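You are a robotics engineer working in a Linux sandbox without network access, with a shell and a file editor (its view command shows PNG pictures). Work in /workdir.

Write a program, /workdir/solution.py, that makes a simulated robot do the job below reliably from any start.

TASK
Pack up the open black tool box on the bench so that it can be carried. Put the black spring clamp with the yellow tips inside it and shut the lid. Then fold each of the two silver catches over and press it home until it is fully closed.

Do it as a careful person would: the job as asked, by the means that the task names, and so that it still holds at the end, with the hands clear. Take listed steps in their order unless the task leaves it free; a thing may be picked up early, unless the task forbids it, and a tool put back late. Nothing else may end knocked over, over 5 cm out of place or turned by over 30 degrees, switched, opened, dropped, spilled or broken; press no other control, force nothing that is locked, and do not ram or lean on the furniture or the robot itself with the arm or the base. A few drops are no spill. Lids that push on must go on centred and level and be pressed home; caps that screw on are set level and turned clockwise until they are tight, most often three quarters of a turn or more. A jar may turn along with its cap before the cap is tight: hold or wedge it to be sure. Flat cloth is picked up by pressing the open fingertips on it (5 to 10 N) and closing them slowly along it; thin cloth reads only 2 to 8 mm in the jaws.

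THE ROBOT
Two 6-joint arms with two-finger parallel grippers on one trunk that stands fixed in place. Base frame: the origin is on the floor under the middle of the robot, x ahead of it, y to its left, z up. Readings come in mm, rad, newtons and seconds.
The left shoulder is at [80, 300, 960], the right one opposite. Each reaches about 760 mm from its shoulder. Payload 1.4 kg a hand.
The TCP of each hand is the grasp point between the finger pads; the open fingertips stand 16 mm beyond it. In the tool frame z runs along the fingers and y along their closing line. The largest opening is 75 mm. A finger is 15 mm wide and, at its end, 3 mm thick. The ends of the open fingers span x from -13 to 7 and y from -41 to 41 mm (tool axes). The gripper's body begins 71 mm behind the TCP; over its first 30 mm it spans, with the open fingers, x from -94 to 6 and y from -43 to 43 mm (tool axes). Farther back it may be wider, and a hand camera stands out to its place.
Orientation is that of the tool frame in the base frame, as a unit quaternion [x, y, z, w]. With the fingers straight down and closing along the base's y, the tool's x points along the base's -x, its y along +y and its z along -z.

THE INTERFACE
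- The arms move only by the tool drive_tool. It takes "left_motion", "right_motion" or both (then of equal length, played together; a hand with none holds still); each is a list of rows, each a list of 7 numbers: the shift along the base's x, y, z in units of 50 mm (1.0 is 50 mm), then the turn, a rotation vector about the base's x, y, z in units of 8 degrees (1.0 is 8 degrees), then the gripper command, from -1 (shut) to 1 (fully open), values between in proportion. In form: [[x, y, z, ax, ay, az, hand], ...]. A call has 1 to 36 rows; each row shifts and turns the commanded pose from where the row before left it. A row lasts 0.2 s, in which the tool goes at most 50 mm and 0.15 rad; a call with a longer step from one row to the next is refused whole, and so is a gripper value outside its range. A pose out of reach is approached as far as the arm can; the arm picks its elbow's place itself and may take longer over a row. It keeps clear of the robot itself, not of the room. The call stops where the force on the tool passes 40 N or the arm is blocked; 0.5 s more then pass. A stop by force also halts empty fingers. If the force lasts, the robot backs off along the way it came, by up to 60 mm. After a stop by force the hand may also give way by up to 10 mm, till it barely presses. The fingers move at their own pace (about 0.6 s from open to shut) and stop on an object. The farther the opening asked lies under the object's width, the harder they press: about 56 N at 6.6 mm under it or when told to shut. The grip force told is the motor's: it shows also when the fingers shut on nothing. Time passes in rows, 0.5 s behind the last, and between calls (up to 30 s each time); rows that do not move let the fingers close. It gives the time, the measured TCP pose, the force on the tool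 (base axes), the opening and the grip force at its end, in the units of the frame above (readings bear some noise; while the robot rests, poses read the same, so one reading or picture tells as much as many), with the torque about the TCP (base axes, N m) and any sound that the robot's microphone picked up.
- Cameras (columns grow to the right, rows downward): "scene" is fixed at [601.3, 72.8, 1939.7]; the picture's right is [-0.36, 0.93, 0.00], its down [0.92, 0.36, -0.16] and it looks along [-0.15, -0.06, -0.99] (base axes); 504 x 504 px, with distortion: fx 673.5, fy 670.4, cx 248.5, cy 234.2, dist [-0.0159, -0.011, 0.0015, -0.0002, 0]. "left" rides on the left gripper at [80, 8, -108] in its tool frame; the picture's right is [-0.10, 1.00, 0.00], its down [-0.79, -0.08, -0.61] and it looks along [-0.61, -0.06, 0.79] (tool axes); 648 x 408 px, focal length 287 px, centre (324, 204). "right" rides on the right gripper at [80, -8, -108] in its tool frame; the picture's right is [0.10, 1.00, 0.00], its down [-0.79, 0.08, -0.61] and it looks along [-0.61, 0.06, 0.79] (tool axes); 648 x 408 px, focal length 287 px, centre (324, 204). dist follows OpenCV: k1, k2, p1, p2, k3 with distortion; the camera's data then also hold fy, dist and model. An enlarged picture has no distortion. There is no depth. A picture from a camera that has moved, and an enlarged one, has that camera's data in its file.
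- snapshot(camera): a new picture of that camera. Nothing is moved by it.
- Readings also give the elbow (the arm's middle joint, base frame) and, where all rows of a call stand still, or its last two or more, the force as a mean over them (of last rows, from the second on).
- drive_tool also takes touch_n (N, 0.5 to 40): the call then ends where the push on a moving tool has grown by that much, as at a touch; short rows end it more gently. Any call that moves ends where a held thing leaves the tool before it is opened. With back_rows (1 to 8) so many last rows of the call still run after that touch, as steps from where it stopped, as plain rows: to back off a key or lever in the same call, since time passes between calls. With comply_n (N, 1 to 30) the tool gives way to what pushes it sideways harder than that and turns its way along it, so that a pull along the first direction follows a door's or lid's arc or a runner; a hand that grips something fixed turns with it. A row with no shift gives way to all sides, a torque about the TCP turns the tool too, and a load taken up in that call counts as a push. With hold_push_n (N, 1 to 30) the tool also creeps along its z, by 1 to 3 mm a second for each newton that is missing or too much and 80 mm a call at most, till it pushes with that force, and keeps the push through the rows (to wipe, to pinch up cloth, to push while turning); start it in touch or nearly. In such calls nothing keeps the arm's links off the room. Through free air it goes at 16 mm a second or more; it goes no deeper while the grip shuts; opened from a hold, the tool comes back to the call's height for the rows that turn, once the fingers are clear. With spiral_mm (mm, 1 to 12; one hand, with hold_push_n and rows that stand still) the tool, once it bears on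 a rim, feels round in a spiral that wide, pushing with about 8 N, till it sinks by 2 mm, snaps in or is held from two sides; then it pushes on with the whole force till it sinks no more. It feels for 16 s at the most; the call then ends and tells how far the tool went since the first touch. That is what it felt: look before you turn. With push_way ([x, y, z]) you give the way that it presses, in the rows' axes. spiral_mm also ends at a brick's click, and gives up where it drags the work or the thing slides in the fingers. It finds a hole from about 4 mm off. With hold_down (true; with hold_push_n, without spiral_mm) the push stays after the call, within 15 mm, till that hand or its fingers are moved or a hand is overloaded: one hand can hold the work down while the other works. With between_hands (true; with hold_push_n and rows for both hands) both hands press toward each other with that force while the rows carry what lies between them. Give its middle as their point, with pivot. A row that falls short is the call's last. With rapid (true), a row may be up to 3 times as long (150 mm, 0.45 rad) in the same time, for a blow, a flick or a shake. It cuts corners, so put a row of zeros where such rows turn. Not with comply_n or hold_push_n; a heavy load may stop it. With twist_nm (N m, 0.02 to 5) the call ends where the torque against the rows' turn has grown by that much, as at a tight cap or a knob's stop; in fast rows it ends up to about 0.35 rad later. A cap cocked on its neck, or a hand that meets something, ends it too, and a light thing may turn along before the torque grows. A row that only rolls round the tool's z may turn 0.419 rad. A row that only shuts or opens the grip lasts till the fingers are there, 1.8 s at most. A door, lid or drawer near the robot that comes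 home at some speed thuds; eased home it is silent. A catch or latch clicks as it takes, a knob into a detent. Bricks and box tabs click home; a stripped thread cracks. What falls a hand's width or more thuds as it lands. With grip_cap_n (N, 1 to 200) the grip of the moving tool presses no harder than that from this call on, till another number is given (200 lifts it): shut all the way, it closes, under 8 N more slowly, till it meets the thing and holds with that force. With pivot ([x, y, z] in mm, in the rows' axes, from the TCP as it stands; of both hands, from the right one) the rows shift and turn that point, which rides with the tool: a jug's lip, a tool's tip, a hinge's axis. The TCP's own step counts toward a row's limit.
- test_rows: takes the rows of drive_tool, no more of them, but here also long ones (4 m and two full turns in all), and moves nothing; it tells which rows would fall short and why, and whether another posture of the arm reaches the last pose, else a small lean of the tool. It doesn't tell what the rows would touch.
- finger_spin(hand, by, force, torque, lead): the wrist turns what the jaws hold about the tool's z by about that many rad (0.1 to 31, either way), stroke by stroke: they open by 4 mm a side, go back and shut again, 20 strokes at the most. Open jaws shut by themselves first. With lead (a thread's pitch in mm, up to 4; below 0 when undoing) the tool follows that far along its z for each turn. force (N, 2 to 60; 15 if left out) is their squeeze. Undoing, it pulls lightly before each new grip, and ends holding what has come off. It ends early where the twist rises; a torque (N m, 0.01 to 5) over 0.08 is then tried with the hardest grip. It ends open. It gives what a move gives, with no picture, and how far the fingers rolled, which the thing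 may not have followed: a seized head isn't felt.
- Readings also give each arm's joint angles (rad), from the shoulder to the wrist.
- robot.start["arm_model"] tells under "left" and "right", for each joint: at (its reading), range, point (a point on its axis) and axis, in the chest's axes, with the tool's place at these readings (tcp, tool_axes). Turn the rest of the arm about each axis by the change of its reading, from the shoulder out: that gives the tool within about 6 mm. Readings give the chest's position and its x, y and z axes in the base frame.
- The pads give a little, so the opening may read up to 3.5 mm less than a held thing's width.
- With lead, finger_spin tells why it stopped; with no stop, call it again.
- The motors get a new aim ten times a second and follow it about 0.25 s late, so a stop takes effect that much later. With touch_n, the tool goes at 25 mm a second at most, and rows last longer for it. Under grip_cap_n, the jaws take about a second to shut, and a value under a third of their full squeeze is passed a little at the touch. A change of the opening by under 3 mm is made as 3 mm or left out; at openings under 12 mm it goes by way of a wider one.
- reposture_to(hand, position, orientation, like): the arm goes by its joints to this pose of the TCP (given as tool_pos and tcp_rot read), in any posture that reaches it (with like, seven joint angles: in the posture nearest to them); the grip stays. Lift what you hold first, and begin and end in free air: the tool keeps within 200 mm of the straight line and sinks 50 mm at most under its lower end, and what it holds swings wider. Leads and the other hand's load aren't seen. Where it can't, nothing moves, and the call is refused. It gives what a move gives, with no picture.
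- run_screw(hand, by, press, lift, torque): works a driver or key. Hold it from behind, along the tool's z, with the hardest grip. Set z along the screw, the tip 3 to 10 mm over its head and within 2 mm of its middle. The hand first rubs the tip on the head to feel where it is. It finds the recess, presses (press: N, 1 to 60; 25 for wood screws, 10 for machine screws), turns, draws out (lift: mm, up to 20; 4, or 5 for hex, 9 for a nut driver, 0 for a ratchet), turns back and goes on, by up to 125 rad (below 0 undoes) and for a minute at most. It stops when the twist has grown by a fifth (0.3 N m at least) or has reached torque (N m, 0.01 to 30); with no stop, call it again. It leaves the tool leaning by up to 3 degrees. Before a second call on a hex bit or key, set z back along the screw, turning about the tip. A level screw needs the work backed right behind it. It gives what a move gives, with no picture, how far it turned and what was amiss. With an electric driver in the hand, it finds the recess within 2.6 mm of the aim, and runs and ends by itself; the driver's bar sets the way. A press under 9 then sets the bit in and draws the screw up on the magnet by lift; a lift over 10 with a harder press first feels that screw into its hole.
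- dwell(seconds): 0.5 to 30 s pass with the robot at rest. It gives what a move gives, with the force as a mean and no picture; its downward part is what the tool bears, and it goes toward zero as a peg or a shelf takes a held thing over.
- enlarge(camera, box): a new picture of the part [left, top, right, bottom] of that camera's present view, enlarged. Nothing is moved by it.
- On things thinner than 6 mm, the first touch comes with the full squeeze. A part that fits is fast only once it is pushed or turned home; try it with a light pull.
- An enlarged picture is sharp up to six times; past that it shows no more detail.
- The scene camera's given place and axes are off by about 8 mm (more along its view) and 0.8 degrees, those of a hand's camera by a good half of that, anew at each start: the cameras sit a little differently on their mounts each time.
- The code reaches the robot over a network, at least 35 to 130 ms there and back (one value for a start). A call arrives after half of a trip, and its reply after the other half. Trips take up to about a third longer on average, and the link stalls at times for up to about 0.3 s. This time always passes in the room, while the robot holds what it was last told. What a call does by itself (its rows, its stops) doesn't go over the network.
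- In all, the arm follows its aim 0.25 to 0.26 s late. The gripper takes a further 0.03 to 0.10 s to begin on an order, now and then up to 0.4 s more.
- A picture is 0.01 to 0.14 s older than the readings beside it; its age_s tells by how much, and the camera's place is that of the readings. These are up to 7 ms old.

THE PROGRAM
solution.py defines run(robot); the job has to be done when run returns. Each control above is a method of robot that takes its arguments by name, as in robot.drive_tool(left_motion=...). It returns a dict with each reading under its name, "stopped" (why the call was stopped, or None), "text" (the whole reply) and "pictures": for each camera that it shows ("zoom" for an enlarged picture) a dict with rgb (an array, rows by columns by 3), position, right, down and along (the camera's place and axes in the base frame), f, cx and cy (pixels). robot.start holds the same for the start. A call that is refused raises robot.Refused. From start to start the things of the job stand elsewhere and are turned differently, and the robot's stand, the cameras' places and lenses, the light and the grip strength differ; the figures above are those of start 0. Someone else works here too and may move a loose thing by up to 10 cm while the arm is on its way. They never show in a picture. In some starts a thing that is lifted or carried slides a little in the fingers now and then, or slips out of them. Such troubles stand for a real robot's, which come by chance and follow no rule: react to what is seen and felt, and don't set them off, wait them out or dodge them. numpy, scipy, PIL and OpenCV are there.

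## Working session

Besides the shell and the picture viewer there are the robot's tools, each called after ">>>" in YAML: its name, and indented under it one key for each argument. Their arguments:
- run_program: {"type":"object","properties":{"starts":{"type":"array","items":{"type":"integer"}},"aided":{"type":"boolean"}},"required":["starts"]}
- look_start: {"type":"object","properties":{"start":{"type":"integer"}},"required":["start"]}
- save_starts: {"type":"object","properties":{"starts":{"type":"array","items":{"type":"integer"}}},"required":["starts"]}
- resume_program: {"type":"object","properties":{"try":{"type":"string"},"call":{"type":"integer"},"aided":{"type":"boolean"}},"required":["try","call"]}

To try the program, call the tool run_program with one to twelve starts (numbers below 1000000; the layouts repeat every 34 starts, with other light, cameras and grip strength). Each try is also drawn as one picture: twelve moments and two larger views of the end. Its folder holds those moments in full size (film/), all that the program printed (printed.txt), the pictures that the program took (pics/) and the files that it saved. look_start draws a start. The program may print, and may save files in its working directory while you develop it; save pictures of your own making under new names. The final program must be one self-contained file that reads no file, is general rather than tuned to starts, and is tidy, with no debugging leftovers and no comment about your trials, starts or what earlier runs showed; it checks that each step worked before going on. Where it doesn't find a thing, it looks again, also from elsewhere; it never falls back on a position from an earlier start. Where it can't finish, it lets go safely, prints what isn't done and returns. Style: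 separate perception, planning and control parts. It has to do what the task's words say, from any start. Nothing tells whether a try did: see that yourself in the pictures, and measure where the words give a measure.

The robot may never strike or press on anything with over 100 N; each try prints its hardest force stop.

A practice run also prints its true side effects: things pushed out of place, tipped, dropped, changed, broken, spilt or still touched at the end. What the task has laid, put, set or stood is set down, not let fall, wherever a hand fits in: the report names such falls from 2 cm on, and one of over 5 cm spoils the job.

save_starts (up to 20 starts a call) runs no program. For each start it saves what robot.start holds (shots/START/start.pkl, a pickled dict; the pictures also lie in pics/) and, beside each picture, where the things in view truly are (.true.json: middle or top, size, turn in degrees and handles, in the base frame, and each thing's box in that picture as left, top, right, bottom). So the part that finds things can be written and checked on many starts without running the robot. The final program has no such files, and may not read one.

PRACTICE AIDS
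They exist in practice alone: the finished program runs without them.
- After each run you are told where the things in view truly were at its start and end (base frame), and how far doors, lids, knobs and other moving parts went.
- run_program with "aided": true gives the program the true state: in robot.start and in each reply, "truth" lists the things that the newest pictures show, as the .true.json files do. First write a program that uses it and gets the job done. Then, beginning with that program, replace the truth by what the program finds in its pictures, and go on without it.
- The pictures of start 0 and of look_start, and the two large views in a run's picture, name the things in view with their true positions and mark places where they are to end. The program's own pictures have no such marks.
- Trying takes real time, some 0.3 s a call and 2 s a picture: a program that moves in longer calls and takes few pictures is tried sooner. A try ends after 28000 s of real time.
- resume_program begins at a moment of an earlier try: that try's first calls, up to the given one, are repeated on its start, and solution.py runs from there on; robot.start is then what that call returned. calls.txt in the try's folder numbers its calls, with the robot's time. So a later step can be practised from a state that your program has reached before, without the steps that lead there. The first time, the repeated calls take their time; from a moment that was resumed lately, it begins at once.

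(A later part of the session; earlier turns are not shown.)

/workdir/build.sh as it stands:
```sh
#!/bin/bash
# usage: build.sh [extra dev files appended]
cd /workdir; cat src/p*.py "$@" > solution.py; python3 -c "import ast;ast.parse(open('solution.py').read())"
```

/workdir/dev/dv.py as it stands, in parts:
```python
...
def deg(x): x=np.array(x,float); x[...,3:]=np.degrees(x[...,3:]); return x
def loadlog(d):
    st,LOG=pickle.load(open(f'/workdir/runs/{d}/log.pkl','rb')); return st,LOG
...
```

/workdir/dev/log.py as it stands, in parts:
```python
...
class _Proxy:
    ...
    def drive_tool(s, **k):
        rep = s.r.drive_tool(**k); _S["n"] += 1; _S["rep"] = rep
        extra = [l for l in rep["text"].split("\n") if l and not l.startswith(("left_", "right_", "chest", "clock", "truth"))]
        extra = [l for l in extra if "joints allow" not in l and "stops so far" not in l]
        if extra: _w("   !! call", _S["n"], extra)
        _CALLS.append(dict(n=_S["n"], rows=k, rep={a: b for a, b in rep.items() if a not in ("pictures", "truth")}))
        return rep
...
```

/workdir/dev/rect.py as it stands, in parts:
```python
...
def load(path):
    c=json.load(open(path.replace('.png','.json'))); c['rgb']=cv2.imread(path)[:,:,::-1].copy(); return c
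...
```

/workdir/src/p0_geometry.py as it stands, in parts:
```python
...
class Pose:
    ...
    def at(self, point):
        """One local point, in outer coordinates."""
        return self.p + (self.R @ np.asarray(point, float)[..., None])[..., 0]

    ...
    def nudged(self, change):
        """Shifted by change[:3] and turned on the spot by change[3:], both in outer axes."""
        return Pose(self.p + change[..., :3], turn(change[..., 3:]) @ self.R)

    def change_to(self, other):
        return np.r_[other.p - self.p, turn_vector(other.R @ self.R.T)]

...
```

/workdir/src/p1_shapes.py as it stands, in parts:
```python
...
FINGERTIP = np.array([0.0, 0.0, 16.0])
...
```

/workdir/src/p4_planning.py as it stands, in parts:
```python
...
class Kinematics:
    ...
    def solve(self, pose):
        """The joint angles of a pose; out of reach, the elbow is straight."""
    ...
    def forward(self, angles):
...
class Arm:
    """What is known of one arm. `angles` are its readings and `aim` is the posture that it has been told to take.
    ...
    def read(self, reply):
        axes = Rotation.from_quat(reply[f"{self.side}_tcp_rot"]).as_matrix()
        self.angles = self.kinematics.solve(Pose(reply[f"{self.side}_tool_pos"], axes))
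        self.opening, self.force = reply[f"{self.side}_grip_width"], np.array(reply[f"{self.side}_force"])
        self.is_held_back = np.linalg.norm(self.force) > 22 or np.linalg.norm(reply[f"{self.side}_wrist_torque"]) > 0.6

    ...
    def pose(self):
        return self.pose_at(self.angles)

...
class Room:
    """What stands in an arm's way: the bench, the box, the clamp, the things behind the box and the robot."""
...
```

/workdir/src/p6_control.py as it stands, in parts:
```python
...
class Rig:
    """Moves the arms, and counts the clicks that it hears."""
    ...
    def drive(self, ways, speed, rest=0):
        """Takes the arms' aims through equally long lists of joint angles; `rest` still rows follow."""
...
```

```bash
cd /workdir && ls runs/013_start7 runs/016_start7 | head -40; grep -n -A22 "def plan_straddle" runs/013_start7/*.py 2>/dev/null | head -40; for s in 7 14 1; do echo == $s; grep -A14 "lower_lid" runs/013_start$s/dbg.txt | cut -c1-170 | head -18; done; for s in 14 31; do echo == $s;  grep -A17 "lower_lid" runs/016_start$s/dbg.txt | cut -c1-170| head -24; done
```

```text
runs/013_start7:
calls.txt
dbg.txt
film
film.png
log.pkl
pics
printed.txt
solution.py

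runs/016_start7:
calls.pkl
calls.txt
dbg.txt
film
film.png
log.pkl
pics
printed.txt
solution.py
1045:def plan_straddle(room, arm):
1046-    """Hand poses that take the lid's near end between the open fingers and go down with it; the first and the
1047-    last lie beside the box. Toward the end the fingers dip, so that the lid slides off without being dragged."""
1048-    best_score, best = -np.inf, None
1049-    for reach, flip in grid([175, 155, 135], [1, -1]):
1050-        hand = Pose((14, 0, FULL_OPENING / 2), np.column_stack([flip * Y, flip * Z, X]))
1051-        poses = []
1052-        for angle in np.linspace(room.lid, np.degrees(30 / reach), 20):
1053-            dip = np.radians(np.interp(angle, (15, 50), (15, 0)))
1054-            edge = Pose((-LID_HALF_LENGTH, reach, (LID_HEIGHT - FULL_OPENING) / 2 + 1), turn(dip * Y))
1055-            poses.append(lid_pose(room.box, angle) @ edge @ hand)
1056-        back = -55 * room.box.R[:, 0]
1057-        poses = [poses[0].shifted(back), *poses, poses[-1].shifted(back)]
1058-        angles = np.array([arm.angles_for(pose) for pose in poses])
1059-        score = ease(arm, angles).min() + reach / 10
1060-        if score > best_score and room.clearance(arm, angles, hand_balls(FULL_OPENING), ("lid",)).min() > 0:
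1061-            best_score, best = score, poses
1062-    if best is None:
1063-        raise Mishap("the lid is out of reach")
1064-    return best
1065-
1066-
1067-def fold_path(room, index):
== 7
[41] lower_lid
    [42] grip r 75 -> 75.2
[42] take_bearings right
    [43] follow r at [-263. -265.  256.] err [0.3 0.7 1.2] 0.5d F [ 2. -0.  1.] w 75 
    [44] follow r at [-289. -160.  292.] err [-1.2 -2.1  1.2] 0.3d F [-0. -2. -2.] w 75 
  [45/p17] watch_box  -> 0.0 [(0.81, 496), (0.81, 496)]  TRUE box [620.  15.] -180.0 [105.0, 100.0, 100.0] 0.3s
  [46/p18] sight_box right -> True lid 105.0 [(0.75, 145)] hand+=[10.   0.6  3.6 -0.3  1.7 -2.6] TRUE box [620.  15.] -180.0 [105.0, 100.0, 100.0] 0.1s
    [47] follow r at [-255. -155.  288.] err [ 0.7 -1.  -1.1] 0.2d F [3. 0. 3.] w 75 
    [48] follow r at [-241. -177.  286.] err [-1.5  1.   0.3] 0.2d F [ 1. -1.  1.] w 75 
    [49] follow r at [-186. -178.  281.] err [-0.9  0.4 -4.8] 0.6d F [-4. -1. -1.] w 75 
    [50] follow r at [-176.   59.  177.] err [-0.4 -3.8  0.4] 1.2d F [-3. -7.  1.] w 75 touch
    [51] follow r at [-220.   57.  177.] err [10.5 -5.9  0.2] 1.8d F [ 7.  5. -0.] w 75 touch
[51] shut_lid
[51] take_bearings left
    [52] follow l at [-123.  361.  220.] err [-1.2  0.7  1. ] 0.2d F [4. 2. 4.] w 34 
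== 14
[108] lower_lid
    [109] grip r 75 -> 74.9
[109] take_bearings right
    [110] follow r at [-273. -293.  202.] err [1.8 0.3 0.9] 0.5d F [ 3. -1.  1.] w 75 
    [111] follow r at [-280. -253.  274.] err [ 0.8 -1.2  0.6] 0.4d F [-1. -1. -3.] w 75 
    [112] follow r at [-299. -164.  299.] err [-4.1  0.5 -1.8] 0.7d F [ 1. -2.  0.] w 75 
  [113/p42] watch_box  -> 0.0 [(0.84, 396), (0.84, 396)]  TRUE box [620. -35.] 180.0 [105.0, 100.0, 100.0] 0.3s
  [114/p43] sight_box right -> True lid 105.0 [(0.65, 293)] hand+=[ 0.6 -8.4 10.9 -1.1 -2.4  1.6] TRUE box [620. -35.] 180.0 [105.0, 100.0, 100.0] 0.1s
    [115] follow r at [-262. -161.  285.] err [ 0.  -1.1 -1.1] 0.7d F [ 2. -1.  3.] w 75 
    [116] follow r at [-240. -178.  286.] err [ 0.2  0.1 -0.2] 0.2d F [ 4. -1.  2.] w 75 
    [117] follow r at [-184. -177.  282.] err [ 0.6  1.2 -3.6] 0.7d F [-3.  1. -2.] w 75 
    [118] follow r at [-178.   58.  171.] err [-2.2 -4.8 -5.9] 2.6d F [-3. -7. -2.] w 75 touch
    [119] follow r at [-224.   55.  172.] err [ 7.2 -7.1 -4.5] 2.1d F [ 5.  3. -2.] w 75 touch
[119] shut_lid
[119] take_bearings left
== 1
[49] lower_lid
    [50] grip r 75 -> 75.0
[50] take_bearings right
    [51] follow r at [-279. -295.  250.] err [ 1.6 -0.5  1.6] 0.6d F [ 0. -2.  0.] w 75 
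    [52] follow r at [-327. -152.  255.] err [-1.8  2.1 -0.3] 1.4d F [ 0. -2.  5.] w 75 
  [53/p22] watch_box  -> 0.0 [(0.81, 411), (0.81, 411)]  TRUE box [520. -85.] -180.0 [105.0, 100.0, 100.0] 0.3s
  [54/p23] sight_box right -> True lid 105.0 [(0.88, 203)] hand+=[-24.2  17.1  11.6   0.1  -5.6  -1.4] TRUE box [520. -85.] -180.0 [105.0, 100.0, 100.0] 0.1s
    [55] follow r at [-241. -179.  287.] err [-1.3 -1.   1.5] 1.0d F [ 0. -0.  2.] w 75 
    [56] follow r at [-184. -177.  283.] err [ 1.1  1.5 -2.5] 0.4d F [0. 0. 0.] w 75 
    [58] follow r at [-175.   58.  165.] err [  0.9  -4.4 -11.3] 3.6d F [-2. -2. -1.] w 75 touch
   !! call 59 None ["right joints allow a turn about the tool's z of: [2.793, -1.396]", 'heard: click']
    [59] follow r at [-227.   61.  175.] err [ 3.9 -1.1 -2. ] 0.7d F [ 2. -2. -2.] w 75 touch
[59] shut_lid
[59] take_bearings left
    [60] follow l at [-108.  328.  274.] err [0.2 0.2 1.3] 0.3d F [ 2. -1.  3.] w 75 
== 14
[35] lower_lid
    [36] grip r 75 -> 74.9
[36] take_bearings right
    [37] follow r at [-273. -293.  201.] err [ 1.  -0.5  0.3] 0.5d F [4. 0. 1.] w 75 
    [38] follow r at [-281. -253.  274.] err [-0.4 -0.9  1.6] 0.2d F [ 0. -0. -3.] w 75 
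    [39] follow r at [-297. -163.  298.] err [-1.4  1.4 -2.3] 0.7d F [ 2. -2.  1.] w 75 
  [40/p16] watch_box  -> 0.0 [(0.83, 394), (0.83, 394)]  TRUE box [620. -35.] -180.0 [105.0, 100.0, 100.0] 0.3s
  [41/p17] sight_box right -> True lid 105.0 [(0.86, 220)] hand+=[ 0.8 -5.   0.8 -0.2 -3.   0.4] TRUE box [620. -35.] -180.0 [105.0, 100.0, 100.0] 0.2s
    [42] follow r at [-282. -181.  291.] err [-0.3 -1.8  2.1] 0.8d F [ 1. -2.  4.] w 75 
    [43] follow r at [-244. -179.  285.] err [ 0.5 -0.3 -0.4] 0.2d F [ 3. -1.  4.] w 75 
    [44] follow r at [-185. -176.  283.] err [ 0.4  2.6 -3.1] 0.6d F [-3.  0. -2.] w 75 
   !! call 45 ['heard: click']
    [46] follow r at [-172.   61.  183.] err [-4.6  1.1  2.1] 1.5d F [-5. -7. -4.] w 75 touch
    [47] follow r at [-225.   59.  182.] err [ 1.8 -0.5  0.4] 0.8d F [2. 3. 1.] w 75 touch
  [48/p18] watch_box  -> 5.002687367229409 [(0.78, 203), (0.78, 203)]  TRUE box [622. -35.] 180.0 [-0.0, 100.0, 100.0] 0.3s
[48] draw_back
    [49] follow r at [-260.   44.  214.] err [ 1.5 -1.  -0.3] 0.7d F [ 1. -0. -2.] w 75 touch
[49] shut_lid
== 31
[42] lower_lid
    [43] grip r 75 -> 75.0
[43] take_bearings right
    [44] follow r at [-234. -299.  255.] err [ 1.3 -0.6  0.3] 0.7d F [-2.  0. -5.] w 75 
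    [45] follow r at [-254. -262.  260.] err [-1.   1.4  0.7] 0.2d F [ 3. -1.  2.] w 75 
    [46] follow r at [-287. -165.  300.] err [-0.5 -0.5  1.7] 0.4d F [-1. -1. -5.] w 75 
  [47/p18] watch_box  -> 0.0 [(0.74, 457), (0.74, 457)]  TRUE box [620.  15.] -180.0 [105.0, 100.0, 100.0] 0.4s
  [48/p19] sight_box right -> True lid 105.0 [(0.78, 211)] hand+=[-5.6 -2.2  0.1  0.6 -3.6  1.4] TRUE box [620.  15.] -180.0 [105.0, 100.0, 100.0] 0.2s
    [49] follow r at [-265. -162.  288.] err [ 0.3 -1.4 -0.7] 0.4d F [0. 0. 2.] w 75 
    [50] follow r at [-246. -179.  286.] err [-0.6 -0.9  0.5] 0.2d F [3. 0. 4.] w 75 
    [51] follow r at [-185. -176.  282.] err [ 0.3  2.1 -4.2] 0.9d F [-2. -1. -1.] w 75 
    [53] follow r at [-161.   51.  203.] err [ 6.5 -8.8 21.5] 6.7d F [-1.  6.  2.] w 75 touch
    [54] follow r at [-206.   46.  197.] err [ 21.4 -13.7  15.7] 6.7d F [6. 3. 1.] w 75 touch
  [55/p20] watch_box  -> 34.448088573606896 [(0.61, 284), (0.45, 299)]  TRUE box [599.  18.] -176.0 [13.6, 100.0, 100.0] 0.3s
[55] draw_back
   !! call 56 ['heard: click']
    [56] follow r at [-221.   50.  225.] err [ 0.6  0.2 -0.5] 0.3d F [ 1.  1. -1.] w 75 touch
[56] shut_lid
```

```bash
cd /workdir && sed -n '/shut_lid/,$p' runs/016_start14/dbg.txt | cut -c1-170 | sed -n '22,200p'
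```

```text
    [49] follow r at [-260.   44.  214.] err [ 1.5 -1.  -0.3] 0.7d F [ 1. -0. -2.] w 75 touch
[49] shut_lid
[49] take_bearings left
    [50] follow l at [-102.  355.  234.] err [ 0.5 -0.  -2.3] 0.9d F [-6. -3. -4.] w 37 
  [51/p19] watch_box  -> 0.0 [(0.77, 215), (0.77, 215)]  TRUE box [622. -35.] 180.0 [-0.0, 100.0, 100.0] 0.3s
  [52/p20] sight_box left -> True lid 0.0 [(0.87, 232), (0.87, 232), (0.69, 292)] hand+=[ 1.   2.1  5.   0.7  0.2 -0.4] TRUE box [622. -35.] 180.0 [-0.0, 100.0, 100.0] 1.
[52] close_catch 0
[52] take_bearings left
    [53] follow l at [-102.  354.  232.] err [ 0.5 -1.5 -4.3] 0.7d F [5. 2. 4.] w 37 
  [54/p21] watch_box  -> 0.0 [(0.77, 215), (0.77, 215)]  TRUE box [622. -35.] 180.0 [-0.0, 100.0, 100.0] 0.3s
  [55/p22] sight_box left -> True lid 0.0 [(0.89, 231)] hand+=[-1.5 -0.5 -0.4  0.5 -0.2  0.4] TRUE box [622. -35.] 180.0 [-0.0, 100.0, 100.0] 0.2s
    [56] grip l 0 -> 0.0
    [57] follow l at [-116.  219.   55.] err [0.4 1.2 6.5] 1.2d F [0. 1. 1.] w 0 
  [58/p23] sight_box left -> True lid 0.0 [(0.77, 162)] hand+=[13.5  6.3  8.  -0.1  0.4  0.2] TRUE box [622. -35.] 180.0 [-0.0, 100.0, 100.0] 0.2s
    [59] follow l at [-117.  158.   50.] err [-0.6 -0.2 -2.9] 0.7d F [ 2.  2. -0.] w 0 
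    [60] follow l at [-114.  138.  139.] err [ 1.7  0.1 -2. ] 0.5d F [ 1.  2. -1.] w 0 touch
    [61] follow l at [-116.  149.  140.] err [-0.1 -0.2 -4.2] 0.6d F [ 4.  0. -3.] w 0 
    [62] follow l at [-117.  149.  144.] err [ 0.5 -0.3 -1.3] 0.1d F [ 4.  0. -1.] w 0 
[62] come_up_to right
    [63] grip r 0 -> 0.0
    [64] follow r at [-141. -103.  251.] err [-0.3 -1.5  1.6] 0.7d F [-3. -1. -2.] w 0 
    [65] follow r at [-196. -180.  189.] err [ 0.5  0.8 -0.2] 0.9d F [ 6. -0.  3.] w 0 
    [66] follow r at [-114. -163.  157.] err [0.6 0.1 3.4] 0.8d F [-3.  2.  0.] w 0 
    [67] follow r at [-115. -134.  149.] err [ 0.4 -1.  -4.8] 1.1d F [ 5. -3. -0.] w 0 
    [68] follow r at [-116. -132.  154.] err [-0.5  1.1 -0.8] 0.3d F [-0. -1. -3.] w 0 
    press axes [ 25. -96. -12.] [ 19.  95. -26.]
     [69] press l [-114.7  129.1  143.5] F [ 3.  1. -2.] off 2 r [-114.6 -111.3  155.2] F [ 3. -3.  0.] off 3
     [70] press l [-117.   123.1  144. ] F [ 2.  0. -1.] off 2 r [-115.9 -107.   154.6] F [ 1.  0. -0.] off 3
     [71] press l [-119.1  118.4  143.7] F [-3.  0. -1.] off 3 r [-115.9 -106.4  154.6] F [ 4. -5.  0.] off 9
     [72] press l [-119.2  117.3  143.7] F [-5.  3. -1.] off 7 r [-115.8 -106.4  154.4] F [ 1. -4.  1.] off 9
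     [73] press l [-118.9  115.7  143.2] F [-7.  6. -2.] off 12 r [-115.6 -105.9  154.3] F [-1. -6.  1.] off 14
     [74] press l [-117.7  115.1  143.2] F [-8.  9. -2.] off 17 r [-114.7 -105.2  154. ] F [-2. -9.  1.] off 20
     [75] press l [-116.6  114.3  143.4] F [-5. 12. -1.] off 22 r [-114.1 -104.5  154.1] F [ -0. -10.   2.] off 27
     [76] press l [-116.2  113.7  143.1] F [-7. 13. -0.] off 26 r [-114.2 -103.7  154.1] F [ -2. -12.   2.] off 33
     [77] press l [-114.7  113.1  143.3] F [-6. 14. -1.] off 31 r [-113.3 -103.5  154.1] F [ -2. -13.   1.] off 39
     [78] press l [-113.   112.9  143.6] F [-5. 17.  0.] off 36 r [-112.3 -102.6  154.2] F [  2. -18.   3.] off 46
     [79] press l [-112.2  111.9  143.9] F [-1. 19. -0.] off 41 r [-112.5 -101.9  154. ] F [  2. -19.   2.] off 52
     [80] press l [-112.1  111.   144.2] F [-0. 21. -1.] off 47 r [-112.7 -101.4  154. ] F [ -3. -18.   2.] off 59
     [81] press l [-111.8  110.   144.5] F [ 2. 20.  0.] off 49 r [-112.9 -100.2  154. ] F [  0. -21.   2.] off 65
   !! call 82 ['heard: click']
     [82] press l [-111.7  109.1  144.9] F [ 1. 23.  0.] off 55 r [-113.1  -99.3  154.3] F [  3. -23.   4.] off 71
     [83] press l [-111.   132.6  145.2] F [ 4. -1. -1.] off 2 r [-114.  -114.3  160.3] F [ 4. -1.  1.] off 6
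    [84] follow l at [-117.  179.  146.] err [-0.6  0.4  1.3] 0.4d F [ 2. -0. -2.] w 0 
    [85] follow r at [-117. -161.  159.] err [-1.5  0.7  4.7] 1.1d F [-6.  4.  0.] w 0 
[85] close_catch 1
[85] take_bearings left
    [86] follow l at [-103.  355.  241.] err [-0.7  0.4  5.3] 0.2d F [4. 1. 2.] w 0 
  [87/p24] watch_box  -> 10.172307269285888 [(0.71, 241), (0.71, 241)]  TRUE box [628. -33.] 179.0 [-0.0, 0.0, 100.0] 0.2s
  [88/p25] sight_box left -> True lid 0.0 [(0.79, 233)] hand+=[-10.   -3.7  -6.2  -0.3   0.5  -1.2] TRUE box [628. -33.] 179.0 [-0.0, 0.0, 100.0] 0.2s
    [89] grip l 0 -> 0.0
    [90] follow l at [106. 216.  53.] err [ 0.5 -1.1  4.1] 0.5d F [-12.   1.   2.] w 0 
  [91/p26] sight_box left -> True lid 0.0 [(0.57, 124)] hand+=[10.2  5.  -6.6 -0.   0.7  0.2] TRUE box [628. -33.] 179.0 [-0.0, 0.0, 100.0] 0.1s
    [92] follow l at [105. 157.  39.] err [ -0.3  -0.2 -13.6] 0.7d F [-1. -0. -1.] w 0 
    [93] follow l at [108. 141. 135.] err [ 2.5  3.5 -5.7] 1.1d F [ 2.  0. -2.] w 0 touch
    [94] follow l at [107. 147. 140.] err [ 0.9 -2.  -4.5] 0.9d F [ 3. -1. -1.] w 0 
    [95] follow l at [105. 150. 141.] err [-0.   1.6 -2.6] 0.4d F [ 2. -1. -1.] w 0 
    [96] follow l at [104. 147. 141.] err [-1.3 -1.6 -2.1] 0.3d F [-0. -0. -2.] w 0 
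[96] come_up_to right
    [97] grip r 0 -> 0.0
    [98] follow r at [ -34. -157.  212.] err [ 1.  -1.7 -1. ] 0.6d F [-7.  2. -2.] w 0 
    [99] follow r at [  92. -180.  195.] err [-1.1  1.5  0.7] 0.4d F [-4.  1.  1.] w 0 
    [100] follow r at [ 107. -164.  155.] err [ 0.9 -1.3  3.2] 0.3d F [-15.   1.  -0.] w 0 
    [101] follow r at [ 107. -133.  153.] err [ 0.9 -0.3  0.7] 0.4d F [ 6. -0.  1.] w 0 
    press axes [ 38. -92. -14.] [ 38.  91. -13.]
     [102] press l [109.1 126.7 146.1] F [ 4.  1. -0.] off 16 r [ 108.2 -106.5  148.5] F [-2. -0. -0.] off 9
     [103] press l [107.6 124.2 145.3] F [-2.  3. -2.] off 31 r [ 107.9 -105.   148.5] F [-4. -4. -1.] off 24
     [104] press l [107.5 122.  145.1] F [-6.  7. -1.] off 47 r [ 107.9 -103.8  148.6] F [-12.  -7.  -1.] off 40
     [105] press l [107.1 119.3 144.1] F [-8. 10. -1.] off 62 r [ 108.1 -102.1  149. ] F [-10.  -8.  -1.] off 55
     [106] press l [105.8 112.9 142.9] F [-4. 10. -1.] off 71 r [108.9 -99.8 149.3] F [ -3. -12.  -0.] off 70
     [107] press l [106.2 111.2 142.8] F [-10.  13.  -1.] off 87 r [109.9 -98.7 149.3] F [ -5. -14.   1.] off 80
   !! call 108 ['heard: click', 'stopped in row 5 (left hand): the arm was blocked (hand on something outside); the commanded pose is now the measured one']
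  raised in close_catch: Mishap('a move was cut short (stopped in row 5 (left hand): the arm was blocked (hand on something outside); the commanded pose is now the measur
[108] draw_back
    [109] follow l at [ 83. 169. 143.] err [-3.9 -8.6 -6.4] 2.2d F [ 8. -1. -1.] w 0 touch
    [110] follow r at [  88. -159.  150.] err [-3.   6.9 -5.2] 1.7d F [ 7. -1.  0.] w 0 touch
[110] close_catch 1
[110] take_bearings left
    [111] follow l at [-110.  346.  234.] err [-4.5 -7.6 -1.8] 2.0d F [4. 1. 2.] w 0 
  [112/p27] watch_box  -> 6.4160082812675245 [(0.73, 241), (0.73, 241)]  TRUE box [633. -32.] 179.0 [-0.0, 0.0, 0.0] 0.2s
  [113/p28] sight_box left -> True lid 0.0 [(0.71, 230)] hand+=[-12.7  -7.5   3.6   0.   -0.8   0. ] TRUE box [633. -32.] 179.0 [-0.0, 0.0, 0.0] 0.2s
    [114] grip l 0 -> 0.0
    [115] follow l at [105. 217.  59.] err [-0.7  0.3 10.3] 0.7d F [-6.  0.  2.] w 0 
  [116/p29] sight_box left -> True lid 0.0 [(0.63, 112)] hand+=[10.3 11.5 -2.9  0.   0.6  0.7] TRUE box [633. -32.] 179.0 [-0.0, 0.0, 0.0] 0.1s
    [117] follow l at [106. 158.  38.] err [  0.3   0.1 -14.6] 0.8d F [ 3. -0. -2.] w 0 
    [118] follow l at [106. 137. 138.] err [ 0.3 -0.4 -2.8] 0.6d F [-2.  0. -0.] w 0 touch
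    [119] follow l at [105. 147. 137.] err [-0.8 -1.8 -7.3] 0.8d F [ 6. -1. -3.] w 0 
    [120] follow l at [106. 148. 147.] err [0.7 0.7 3.2] 0.4d F [ 4.  0. -1.] w 0 
    [121] follow l at [106. 148. 144.] err [-0.7 -0.1 -0. ] 0.1d F [-3.  0. -0.] w 0 
[121] come_up_to right
    [122] grip r 0 -> 0.0
    [123] follow r at [ 104. -160.  163.] err [-2.   3.2 10.6] 1.9d F [-13.   0.   0.] w 0 
    [124] follow r at [ 105. -131.  147.] err [-1.2  1.7 -5.3] 0.6d F [-1.  0.  0.] w 0 
    [125] follow r at [ 107. -133.  151.] err [ 1.  -0.7 -0.7] 0.4d F [-7. -0. -2.] w 0 
    press axes [ 38. -91. -13.] [ 38.  91. -13.]
     [126] press l [105.4 120.1 142.7] F [-4.  0. -1.] off 4 r [ 108.1 -106.4  150.1] F [-4. -2. -0.] off 6
     [127] press l [105.2 118.1 143.3] F [-11.   4.  -0.] off 19 r [ 108.  -105.3  150.1] F [-5. -4.  0.] off 18
     [128] press l [106.6 116.2 143.2] F [-11.   8.  -1.] off 35 r [ 108.5 -104.3  150.4] F [-2. -6.  0.] off 34
     [129] press l [108.1 114.3 143.9] F [-9.  9. -0.] off 50 r [ 109.8 -103.1  150.5] F [-5. -7. -1.] off 51
     [130] press l [108.3 113.1 143.9] F [-10.  11.  -1.] off 61 r [ 109.7 -101.9  150.6] F [ -8. -11.   0.] off 67
     [131] press l [109.3 111.5 144.3] F [-9. 13.  0.] off 78 r [ 110.9 -100.2  150.9] F [ -5. -14.   0.] off 83
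     [132] press l [110.3 110.  144.9] F [-10.  16.  -1.] off 95 r [112.  -98.6 151. ] F [ -7. -16.   1.] off 99
   !! call 133 ['stopped in row 5 (left hand): the arm was blocked (hand on something outside); the commanded pose is now the measured one']
  raised in close_catch: Mishap('a move was cut short (stopped in row 5 (left hand): the arm was blocked (hand on something outside); the commanded pose is now the measur
[133] draw_back
    [134] follow l at [ 85. 168. 145.] err [ -5.3 -10.7  -6.8] 2.6d F [ 8. -2. -3.] w 0 touch
    [135] follow r at [  88. -158.  152.] err [-4.5  9.1 -5.5] 2.3d F [ 9.  1. -0.] w 0 touch
[135] close_catch 1
[135] take_bearings left
    [136] follow l at [-109.  344.  234.] err [ -5.6 -10.2  -2.1] 2.4d F [4. 2. 2.] w 0 
  [137/p30] watch_box  -> 8.824339290743188 [(0.74, 241), (0.74, 241)]  TRUE box [640. -31.] 179.0 [-0.0, 0.0, 0.0] 0.2s
  [138/p31] sight_box left -> True lid 0.0 [(0.71, 231)] hand+=[ -9.5 -10.6   1.6  -0.5  -0.6  -0.5] TRUE box [640. -31.] 179.0 [-0.0, 0.0, 0.0] 0.2s
    [139] grip l 0 -> 0.0
    [140] follow l at [106. 218.  56.] err [-0.1  0.9  7.6] 0.9d F [-9.  1.  2.] w 0 
  [141/p32] sight_box left -> True lid 0.0 [(0.6, 107)] hand+=[10.   9.6 -2.2 -0.   0.3  0.5] TRUE box [640. -31.] 179.0 [-0.0, 0.0, 0.0] 0.1s
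    [142] follow l at [106. 157.  42.] err [ -0.2  -0.5 -11.4] 1.1d F [ 3. -0. -2.] w 0 
    [143] follow l at [106. 137. 141.] err [ 0.7 -0.3 -0.1] 0.3d F [-5.  1. -0.] w 0 touch
    [144] follow l at [106. 147. 139.] err [ 0.5 -1.2 -5.3] 0.7d F [ 6. -1. -1.] w 0 
    [145] follow l at [105. 147. 146.] err [-0.  -0.4  2. ] 0.5d F [10. -1. -1.] w 0 
    [146] follow l at [106. 149. 151.] err [-0.2  0.3  7.2] 0.8d F [-6. -0. -3.] w 0 
[146] come_up_to right
    [147] grip r 0 -> 0.0
    [148] follow r at [  99. -154.  156.] err [-4.8  7.7  4. ] 2.1d F [-10.  -1.  -2.] w 0 
    [149] follow r at [ 103. -133.  152.] err [-1.1 -0.7 -0.1] 0.4d F [-5. -1. -0.] w 0 
    press axes [ 38. -91. -13.] [ 49.  86. -13.]
     [150] press l [110.3 129.2 150.4] F [1. 2. 1.] off 12 r [ 107.3 -106.5  151.4] F [-6. -1. -1.] off 9
     [151] press l [109.7 127.4 150.4] F [-1.  4.  0.] off 28 r [ 107.2 -105.2  151.5] F [-6. -4. -0.] off 26
     [152] press l [109.4 125.4 150.1] F [-10.   8.   1.] off 45 r [ 106.9 -103.9  151.6] F [-10.  -8.   1.] off 43
     [153] press l [109.5 124.1 150.5] F [-1.  9.  1.] off 62 r [ 107.2 -102.3  151.7] F [-10.  -9.   1.] off 60
     [154] press l [109.9 122.1 151. ] F [-2. 11.  2.] off 78 r [ 107.4 -100.6  151.8] F [ -6. -12.   1.] off 77
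     [155] press l [109.7 120.5 151.1] F [-4. 13. -0.] off 95 r [108.5 -99.1 152. ] F [-12. -14.   0.] off 94
   !! call 156 ['stopped in row 5 (left hand): the arm was blocked (hand on something outside); the commanded pose is now the measured one']
  raised in close_catch: Mishap('a move was cut short (stopped in row 5 (left hand): the arm was blocked (hand on something outside); the commanded pose is now the measur
[156] draw_back
    [157] follow l at [ 83. 178. 150.] err [ -5.9 -10.6  -9.2] 2.9d F [10. -0.  0.] w 0 touch
    [158] follow r at [  79. -155.  153.] err [-3.6  8.3 -5.5] 2.1d F [ 8. -0.  0.] w 0 touch
[158] stand_clear
    [159] follow l at [-112.  345.  232.] err [-6.8 -8.7 -4. ] 2.5d F [-1. -2. -1.] w 0 
    [160] follow r at [-298. -162.  299.] err [-4.2  6.9 -1.8] 1.8d F [ 1. -1. -2.] w 0 
```

```bash
cd /workdir/dev && cat > a.py <<'EOF'
from dv import *
for run in ['016_start14','016_start7','016_start31']:
    st,LOG=loadlog(run); C=pickle.load(open(f'/workdir/runs/{run}/calls.pkl','rb'))
    arms={s:Arm(st,s) for s in ('left','right')}
    prev=None
    for i,c in enumerate(C):
        if c.get('press'):
            nxt=C[i+1]; last=not nxt.get('press') or not C[i+2].get('press')
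            if last and len(c['rows'])==2 and (c['rep']['stopped'] or nxt.get('press')):
                out=f"{run} {c['n']} {'STOP' if c['rep']['stopped'] else ''}"
                for s,a in arms.items():
                    a.read(c['rep']); k=a.kinematics
                    aim=k.forward(prev['aims'][s]); rows=np.array(c['rows'][s+'_motion'])
                    for r in rows: aim=aim.nudged(np.r_[r[:3]*50,np.radians(r[3:6]*8)])
                    q=k.solve(aim); ch=deg(k.forward(a.angles).change_to(aim))
                    out+=f"\n    {s[0]} dq {np.degrees(q-a.angles)} q {np.degrees(a.angles)} off {np.linalg.norm(ch[:3]):.0f} {np.linalg.norm(ch[3:]):.1f}d F {a.force} rows {len(rows)}"
                print(out)
        prev=c
EOF
python3 a.py; grep -n "blocked" ../runs/015_start14/dbg.txt | head -5 | cut -c1-200
```

```text
016_start14 82 
    l dq [-6.9  0.1 -0.4  0.4 -2.4 -0.6] q [ -5.2  29.7  92.8 -17.8  69.4  70.3] off 55 4.7d F [ 1.1 23.3  0.3] rows 4
    r dq [ 8.3  1.3  1.5 -0.2 -0.8 -1.7] q [ -1.2  35.   66.8  47.  -73.1 -28.7] off 71 9.4d F [  2.8 -23.3   3.6] rows 4
016_start14 107 
    l dq [-6.   1.4 -0.3 -0.9  6.3 -1. ] q [ -7.5  57.1  43.7  -1.1  61.1 -94.6] off 87 12.3d F [-9.5 13.3 -1.3] rows 5
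    r dq [ 5.8 -0.  -0.9 -2.  -4.1  0.8] q [  1.7  61.1  32.7  17.9 -66.9  98. ] off 80 10.5d F [ -4.9 -14.4   1.1] rows 5
016_start14 108 STOP
    l dq [-7.5  1.4 -0.4 -1.2  8.9 -1.1] q [ -7.3  57.5  43.2  -0.8  59.1 -94.4] off 112 16.5d F [ 2.   0.4 -0.4] rows 5
    r dq [ 7.1 -0.2 -0.8 -2.7 -6.4  1. ] q [  1.5  61.2  32.7  18.  -65.1  97.7] off 101 14.2d F [ 1.2 -1.1  0.6] rows 5
016_start14 132 
    l dq [-6.7  1.1 -0.2 -2.2  5.6 -0.5] q [ -7.8  59.9  38.2   1.7  60.3 -96.5] off 95 12.4d F [-10.5  15.8  -0.6] rows 5
    r dq [ 7.1  0.4 -0.6 -0.9 -6.3  0.4] q [  2.   63.   29.6  17.1 -66.2  97.8] off 99 13.3d F [ -6.9 -16.    1.2] rows 5
016_start14 133 STOP
    l dq [-8.5  1.1 -0.3 -1.8  8.6 -0.7] q [ -7.4  59.9  38.7   0.8  58.3 -96.2] off 124 17.2d F [-1.4  1.  -0.5] rows 5
    r dq [ 8.6  0.2 -0.2 -0.7 -9.4  0.8] q [  1.7  63.1  29.8  16.4 -64.1  97.3] off 125 17.9d F [ 1.6 -2.   0.5] rows 5
016_start14 155 
    l dq [-6.4  0.9  0.1 -0.5  6.9 -0.4] q [  -6.6   61.6   35.3    2.4   61.1 -104.5] off 95 13.3d F [-4.1 12.7 -0.1] rows 5
    r dq [ 6.6  0.8  0.2 -1.1 -6.   0.1] q [  3.2  58.5  37.   11.1 -58.8  85.1] off 94 12.5d F [-12.3 -13.9   0.2] rows 5
016_start14 156 STOP
    l dq [-8.1  1.3 -0.2 -0.5 10.2 -0.3] q [  -6.3   61.5   35.3    2.4   58.8 -104.6] off 123 18.2d F [0.7 3.2 1.1] rows 5
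    r dq [ 7.9  0.9  0.1 -1.2 -8.6 -0.1] q [  3.1  58.4  37.4  10.7 -56.8  85.2] off 116 16.3d F [ 3.2 -3.1 -0.2] rows 5
016_start7 122 
    l dq [-4.6  0.5 -0.8 -0.6 -4.5 -0.2] q [ -1.   13.2 117.6 -20.7  65.9  74. ] off 27 2.0d F [-4.5 19.   1.6] rows 3
    r dq [ 7.4  1.5  0.9  0.8 -0.4 -0.7] q [  3.3  34.3  68.   49.7 -76.2 -16.1] off 62 8.4d F [ -1.5 -19.1   2. ] rows 3
016_start7 149 
    l dq [-5.1 -0.2  0.4 -4.  -1.   1.9] q [ 3.4 59.7 38.4 18.5 70.  69.8] off 53 4.4d F [-7.9 12.8 -2.2] rows 5
    r dq [ 7.3  0.8  0.1  1.8 -8.4  0.4] q [ 11.   54.9  38.3  21.  -59.3  85.7] off 106 15.5d F [  9.6 -14.7   1.8] rows 5
016_start31 86 
    l dq [-3.5 -0.1 -0.5 -1.5  7.5 -1. ] q [ -6.7   2.8 131.7 -34.1  55.1 -92.2] off 48 11.4d F [ 0.4 12.2 -3. ] rows 4
    r dq [ 5.1  0.4 -0.6  0.9 -1.5 -0.5] q [  5.   38.2  59.5  55.4 -73.8 -16.8] off 44 5.9d F [ -0.3 -12.5  -0.4] rows 4
016_start31 112 
    l dq [-8.3  0.1 -0.3 -2.6 10.4 -1.1] q [ -2.3  45.9  64.7  -7.6  60.7 -93.7] off 119 19.1d F [-0.2 19.2 -0.2] rows 5
    r dq [ 8.8 -0.6 -0.4  0.2 -8.5  0.8] q [  8.6  56.5  41.5   8.4 -59.   85.4] off 126 17.2d F [  4.6 -18.1   0.5] rows 5
```

```bash
cd /workdir && grep -h "blocked" runs/*/calls.txt | cut -c1-260 | head -20; cd dev; cat > a.py <<'EOF'
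from dv import *
for f in sorted(glob.glob('/workdir/runs/*/calls.pkl')):
    for c in pickle.load(open(f,'rb')):
        if c['rep']['stopped']: print(f[14:-10],c['n'],[len(v) for v in c['rows'].values()],c['rep']['stopped'][:90])
C=pickle.load(open('/workdir/runs/016_start14/calls.pkl','rb'))
for c in C:
    if c['n'] in (106,107,108,132,133): print(c['n'],c['rep']['clock'],np.round(np.array(c['rows']['left_motion'])[:,1]*50,1))
print([c for c in C if c['n']==108][0]['rep']['text'])
EOF
python3 a.py; grep -rn "blocked" ../runs/*/printed.txt ../runs/*/dbg.txt | cut -c1-220 | grep -v "016_" | head
```

```text
014_start14 18 [18] stopped in row 2 (left hand): the force on the tool passed its limit at 40 N (the readings
016_start14 108 [5, 5] stopped in row 5 (left hand): the arm was blocked (hand on something outside); the command
016_start14 133 [5, 5] stopped in row 5 (left hand): the arm was blocked (hand on something outside); the command
016_start14 156 [5, 5] stopped in row 5 (left hand): the arm was blocked (hand on something outside); the command
016_start21 32 [24] stopped in row 21 (left hand): the arm was blocked; the commanded pose is now the measured
106 199.0 [-3.8 -6.9 -3.7  0.   0. ]
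107 200.6 [-4.1 -7.5 -4.   0.   0. ]
108 202.7 [-4.  -7.4 -4.   0.   0. ]
132 241.9 [-4.1 -7.6 -4.   0.   0. ]
133 244.0 [-4.  -7.4 -3.9  0.   0. ]
clock: 202.7
left_tool_pos: [724.4, 93.7, 1024.3]
left_tcp_rot: [0.717, 0.174, 0.112, 0.666]
left_force: [2.0, 0.4, -0.4]
left_mean force: [-4.04, 15.34, -0.21]
left_wrist_torque: [0.06, 0.02, 0.04]
left_grip_width: 0.0
left_grasp_force: 45.5
left_joint angles: [0.127, 1.004, 0.0, 0.993, -0.25, 0.538, -1.649]
left_elbow: [301.2, 269.0, 1102.0]
right_tool_pos: [732.0, -150.2, 1007.4]
right_tcp_rot: [0.727, -0.223, 0.054, -0.647]
right_force: [1.2, -1.1, 0.6]
right_mean force: [-4.45, -15.28, 0.08]
right_wrist_torque: [-0.04, 0.05, -0.05]
right_grip_width: 0.0
right_grasp_force: 45.6
right_joint angles: [0.026, 1.068, 0.0, 0.808, 0.073, 0.435, -1.705]
right_elbow: [311.1, -292.9, 1087.0]
left joints allow a turn about the tool's z of: [0.349, -1.047]
right joints allow a turn about the tool's z of: [0.698, -0.349]
chest position: [0.1, -0.0, 960.0]
chest axes: [[1.0, 0.0, 0.0], [0.0, 1.0, 0.0], [0.0, 0.0, 1.0]]
heard: click
stops so far: 1
stopped in row 5 (left hand): the arm was blocked (hand on something outside); the commanded pose is now the measured one
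../runs/013_start14/dbg.txt:205:   !! call 140 stopped in row 5 (left hand): the arm was blocked (hand on something outside); the commanded pose is now the measured one ["left joints allow a turn about the tool's z of: [
../runs/013_start14/dbg.txt:206:  raised in shut_lid: Mishap('a move was cut short (stopped in row 5 (left hand): the arm was blocked (hand on something outside); the commanded pose is now the measured one)')
../runs/013_start14/dbg.txt:236:   !! call 164 stopped in row 4 (left hand): the arm was blocked (hand on something outside); the commanded pose is now the measured one ["left joints allow a turn about the tool's z of: [
../runs/013_start14/dbg.txt:237:  raised in shut_lid: Mishap('a move was cut short (stopped in row 4 (left hand): the arm was blocked (hand on something outside); the commanded pose is now the measured one)')
../runs/013_start14/dbg.txt:264:   !! call 186 stopped in row 4 (left hand): the arm was blocked (hand on something outside); the commanded pose is now the measured one ["left joints allow a turn about the tool's z of: [
../runs/013_start14/dbg.txt:265:  raised in shut_lid: Mishap('a move was cut short (stopped in row 4 (left hand): the arm was blocked (hand on something outside); the commanded pose is now the measured one)')
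../runs/013_start7/dbg.txt:92:   !! call 71 stopped in row 4 (left hand): the arm was blocked (hand on something outside); the commanded pose is now the measured one ["left joints allow a turn about the tool's z of: [3.6
../runs/013_start7/dbg.txt:93:  raised in shut_lid: Mishap('a move was cut short (stopped in row 4 (left hand): the arm was blocked (hand on something outside); the commanded pose is now the measured one)')
../runs/013_start7/dbg.txt:121:   !! call 94 stopped in row 4 (left hand): the arm was blocked (hand on something outside); the commanded pose is now the measured one ["left joints allow a turn about the tool's z of: [3.
../runs/013_start7/dbg.txt:122:  raised in shut_lid: Mishap('a move was cut short (stopped in row 4 (left hand): the arm was blocked (hand on something outside); the commanded pose is now the measured one)')
```

```bash
cd /workdir && sed -n '196,206p;230,236p' runs/013_start14/dbg.txt | cut -c1-150; sed -n '84,92p' runs/013_start7/dbg.txt | cut -c1-150; grep -n "^ *140\b\|^ *164\b" runs/013_start14/calls.txt | cut -c1-400; head -5 runs/016_start14/calls.txt | cut -c1-300; cat dev/e2.py dev/e3.py | head -60
```

```text
     [131] press l [-101.8   80.1  181.1] F [ 2.  3. 10.] off 35
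     [132] press l [-101.9   80.3  180. ] F [ 0.  3. 12.] off 48
     [133] press l [-102.2   80.2  179.1] F [-2.  4. 13.] off 61
     [134] press l [-102.1   79.7  177.9] F [-6.  5. 13.] off 74
     [135] press l [-102.1   79.7  177. ] F [-4.  5. 18.] off 87
     [136] press l [-102.6   79.5  174.7] F [-3.  7. 21.] off 98
     [137] press l [-102.5   79.3  171.4] F [-4.  8. 22.] off 108
     [138] press l [-101.8   79.1  167.8] F [-8.  8. 24.] off 119
     [139] press l [-101.9   78.8  166.7] F [-6.  9. 28.] off 131
   !! call 140 stopped in row 5 (left hand): the arm was blocked (hand on something outside); the commanded pose is now the measured one ["left joints
  raised in shut_lid: Mishap('a move was cut short (stopped in row 5 (left hand): the arm was blocked (hand on something outside); the commanded pose 
     [158] press l [-102.8   80.7  175.5] F [-1.  1. 18.] off 74
     [159] press l [-103.7   81.   173.1] F [-4.  2. 19.] off 84
     [160] press l [-103.1   81.1  169.9] F [-2.  1. 23.] off 93
     [161] press l [-102.8   81.4  167.3] F [-1.  1. 26.] off 102
     [162] press l [-103.4   80.9  166.6] F [-6.  4. 24.] off 113
     [163] press l [-103.    81.   165.7] F [-6.  3. 28.] off 124
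   !! call 164 stopped in row 4 (left hand): the arm was blocked (hand on something outside); the commanded pose is now the measured one ["left joints
     [63] press l [-102.5   79.   192.2] F [-4.  2.  9.] off 49
     [64] press l [-102.4   78.6  191.6] F [-4.  3. 13.] off 62
     [65] press l [-102.6   78.8  190.9] F [-2.  3. 16.] off 74
     [66] press l [-102.4   78.8  190.1] F [-7.  5. 16.] off 87
     [67] press l [-103.    79.   188.3] F [-5.  5. 20.] off 98
     [68] press l [-102.8   78.8  182.7] F [-5.  5. 22.] off 105
     [69] press l [-102.8   78.9  181.5] F [-8.  6. 24.] off 117
     [70] press l [-102.8   78.7  181. ] F [-6.  7. 27.] off 129
   !! call 71 stopped in row 4 (left hand): the arm was blocked (hand on something outside); the commanded pose is now the measured one ["left joints 
140:140 262.3 s drive_tool
164:164 300.4 s drive_tool
1 0.2 s snapshot
2 3.4 s drive_tool
3 5.7 s drive_tool
4 10.8 s drive_tool
5 10.9 s snapshot
def run(robot):
    L=Arm(robot,'left'); A=Arm(robot,'right')
    bx,by,_=truth(robot.start,'tool box')['centre']
    A.go([300,-330,1000],tool(10,0,0))
    A.go([330,-390,1100],tool(50,30,-20))
    robot.snapshot(camera='right')
    A.go([400,-380,1130],tool(50,50,0))
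    robot.snapshot(camera='right')
    A.grip(0)
    def at(th,v,u=170):
        t=np.radians(th); return np.array([bx-150,by-106+u*np.cos(t)-v*np.sin(t),984+u*np.sin(t)+v*np.cos(t)])
    def push(th,v,**k):
        R=tool(45+th*.25,55,0); return A.go(at(th,v)-R@[0,0,16],R,**k)
    push(105,120); robot.snapshot(camera='right')
    for v in (90,80,70,60,50,40):
        push(105,v,step=10)
    robot.snapshot(camera='scene')
    for th in (95,90,85,80,75,70,65,60,50,40,30,20):
        r=push(th,55,step=10)
        if state(r)[0]<10: break
    robot.snapshot(camera='scene')
    robot.snapshot(camera='right')
def run(robot):
    L=Arm(robot,'left')
    bx,by,_=truth(robot.start,'tool box')['centre']
    L.go([400,320,1000],tool(30,-20,0)); L.grip(0)
    for cx,R in ((-112,tool(60,-75,-60)),(112,tool(65,-50,-75))):
        def at(ang,r): return np.array([bx+cx,by+107+r*np.cos(np.radians(ang)),951+r*np.sin(np.radians(ang))])-R[:,2]*16
        L.go(at(20,150),R); robot.snapshot(camera='left')
        L.go(at(-25,105)); robot.snapshot(camera='left')
        L.go(at(-48,54),step=15); robot.snapshot(camera='left')
        for a in (-35,-20,-5,10,25,40,50,60,66,72,78,84,90,96,102):
            r=L.go(at(a,50),step=10,note=truth(L.r,'tool box')['centre'])
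            if a==25:
                L.go(at(0,50),step=10); L.go(at(a,50),step=10); robot.snapshot(camera='left')
            if 'click' in r['text']: break
        L.go(at(50,90),step=15); robot.snapshot(camera='left')
        L.go(at(30,150),step=25); robot.snapshot(camera='scene')
    print(truth(L.r,'tool box left catch'))
```

```bash
cd /workdir && cat > dev/e7.py <<'EOF'


import pickle
def run(robot):
    np.set_printoptions(precision=1, suppress=True, linewidth=200)
    st, _ = pickle.load(open('/workdir/runs/016_start14/log.pkl', 'rb')); C = {c['n']: c for c in pickle.load(open('/workdir/runs/016_start14/calls.pkl', 'rb'))}
    arms = [Arm(st, s) for s in ('left', 'right')]; room = Room(arms); rig = Rig(robot, room)
    for a in arms: a.read(robot.start); a.aim = C[131]['aims'][a.side]; a.grip = 0
    def show(t):
        print(t, *[f"{a.side[0]} {a.pose.at(FINGERTIP)} F {a.force.round()} off {np.linalg.norm(a.kinematics.forward(a.aim).p - a.kinematics.forward(a.angles).p):.0f} dq {np.degrees(a.aim-a.angles)[[0,4]]}" for a in arms])
    show('start'); base = {a: (a.angles.copy(), a.aim.copy()) for a in arms}
    try:
        for k in (1.2, 1.4, 1.6, 1.8, 2.0, 2.2):
            rig.drive({a: [q + k * (aim - q)] for a, (q, aim) in base.items()}, 10); show(k)
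    except Mishap as e: print(e)
EOF
./build.sh dev/e7.py
```

```text
(no output)
```

>>> resume_program:
  try: "016_start14"
  call: 131
  aided: true

```text
start 14: the program ran to its end; ended at 245 s after 3 calls; force stops 0; side effects: tool box lid is still touched; tool box catch left is still touched; picture: runs/017_start14/film.png
truly, at the start (base frame, mm): spring clamp middle [590.0, 146.0, 872.0], turned 11.0 degrees; tool box middle [620.0, -35.0, 921.0], turned 180.0 degrees; tool box lid middle [620.0, -209.0, 1079.0], turned to 105.0 degrees (shut 0.0, open 105.0); tool box left catch middle [732.0, 105.0, 939.0], turned to 100.0 degrees (shut 0.0, open 100.0); tool box right catch middle [508.0, 105.0, 939.0], turned to 100.0 degrees (shut 0.0, open 100.0); low e tuning peg middle [533.0, -415.0, 939.0], turned to -180.0 degrees (shut -180.0, open 180.0); microfibre cloth middle [465.0, -507.0, 863.0], its own corners [[537.0, -587.0, 863.0], [544.0, -440.0, 866.0], [397.0, -430.0, 866.0], [390.0, -577.0, 864.0]], 100% lying open; b tuning peg middle [647.0, -365.0, 939.0], turned to -90.0 degrees (shut -180.0, open 180.0); top e tuning peg middle [647.0, -415.0, 939.0], turned to 0.0 degrees (shut -180.0, open 180.0); cork neck rest middle [590.0, -580.0, 893.0], turned 90.0 degrees; label printer plug middle [750.0, -180.0, 872.0], turned 90.0 degrees; marker pen middle [780.0, 150.0, 869.0], turned 90.0 degrees
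truly, at the end (base frame, mm): spring clamp middle [543.0, -12.0, 876.0], turned 5.0 degrees; tool box middle [641.0, -31.0, 921.0], turned 179.0 degrees; tool box lid middle [641.0, -27.0, 1026.0], turned to -0.0 degrees (shut 0.0, open 105.0); tool box left catch middle [755.0, 80.0, 986.0], turned to -0.0 degrees (shut 0.0, open 100.0); tool box right catch middle [531.0, 83.0, 986.0], turned to 0.0 degrees (shut 0.0, open 100.0); label printer plug middle [750.0, -180.0, 872.0], turned 90.0 degrees; marker pen middle [780.0, 150.0, 869.0], turned 90.0 degrees; label printer cord middle [854.0, -214.0, 869.0]; cd mailer middle [920.0, 90.0, 875.0], turned 94.0 degrees; label printer lid middle [981.0, -280.0, 948.0], turned to -0.0 degrees (shut 0.0, open 95.0); top e tuning peg middle [647.0, -415.0, 939.0], turned to 0.0 degrees (shut -180.0, open 180.0); low e tuning peg middle [533.0, -415.0, 939.0], turned to -180.0 degrees (shut -180.0, open 180.0); label printer middle [1045.0, -280.0, 901.0], turned 90.0 degrees; label printer text dial middle [1055.0, -285.0, 952.0], turned to 0.0 degrees (shut 0.0, open 110.0); label printer print key middle [1075.0, -228.0, 947.0], slid to -0.0 (shut 0.0, open 3.0); label printer power switch middle [1050.0, -340.0, 948.0], turned to -7.0 degrees (shut -7.0, open 7.0)
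truly, parts that move: tool box lid turns from 0 (shut) to 105 (open) degrees: 105 at the start, -0 to 105 on the way, -0 at the end; tool box left catch turns from 0 (shut) to 100 (open) degrees: 100 at the start, -0 to 100 on the way, -0 at the end; tool box right catch turns from 0 (shut) to 100 (open) degrees: 100 at the start, -0 to 100 on the way, 0 at the end; low e tuning peg turns from -180 (shut) to 180 (open) degrees: -180 at the start, -180 to -180 on the way, -180 at the end; b tuning peg turns from -180 (shut) to 180 (open) degrees: -90 at the start, -90 to -90 on the way, -90 at the end; top e tuning peg turns from -180 (shut) to 180 (open) degrees: 0 at the start, 0 to 0 on the way, 0 at the end; label printer lid turns from 0 (shut) to 95 (open) degrees: -0 at the start, -0 to -0 on the way, -0 at the end; label printer text dial turns from 0 (shut) to 110 (open) degrees: 0 at the start, 0 to 0 on the way, 0 at the end
start l [ 732.4   71.8 1026.2] F [-9. 13.  1.] off 78 dq [-5.7  4. ] r [ 739.1 -129.1 1009.7] F [ -6. -12.   0.] off 83 dq [ 6. -5.]
1.2 l [ 733.9   70.4 1027. ] F [ 6. 14.  2.] off 93 dq [-6.6  5.5] r [ 740.6 -127.7 1009.6] F [-13. -14.  -1.] off 99 dq [ 7.  -6.2]
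1.4 l [ 734.2   69.2 1026.9] F [-10.  17.   0.] off 108 dq [-7.6  6.6] r [ 740.6 -126.1 1010.7] F [  8. -19.   1.] off 113 dq [ 8.1 -7.4]
a move was cut short (stopped in row 3 (left hand): the arm was blocked (hand on something outside); the commanded pose is now the measured one)
```

```bash
cd /workdir && cat > dev/e7.py <<'EOF'


import pickle
def run(robot):
    np.set_printoptions(precision=1, suppress=True, linewidth=200)
    st, _ = pickle.load(open('/workdir/runs/016_start14/log.pkl', 'rb')); C = {c['n']: c for c in pickle.load(open('/workdir/runs/016_start14/calls.pkl', 'rb'))}
    arms = [Arm(st, s) for s in ('left', 'right')]; room = Room(arms); rig = Rig(robot, room)
    for a in arms: a.read(robot.start); a.aim = C[131]['aims'][a.side]; a.grip = 0
    def show(t):
        print(t, *[f"{a.side[0]} {a.pose.at(FINGERTIP)} F {a.force.round()} q {np.degrees(a.angles)[[0,4]]}" for a in arms])
    show('start')
    still = [[0, 0, 0, 0, 0, 0, -1]] * 6
    for n in (15, 20, 25, 30):
        try:
            r = robot.drive_tool(left_motion=still, right_motion=still, hold_push_n=n, between_hands=True)
        except robot.Refused as e: print(e); break
        for a in arms: a.read(r)
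        show(n); print([l for l in r['text'].split('\n') if 'mean' in l or 'clock' in l or not l.startswith(('left_', 'right_', 'chest', 'truth', 'left j', 'right j'))])
        if r['stopped']: break
EOF
./build.sh dev/e7.py
```

```text
(no output)
```

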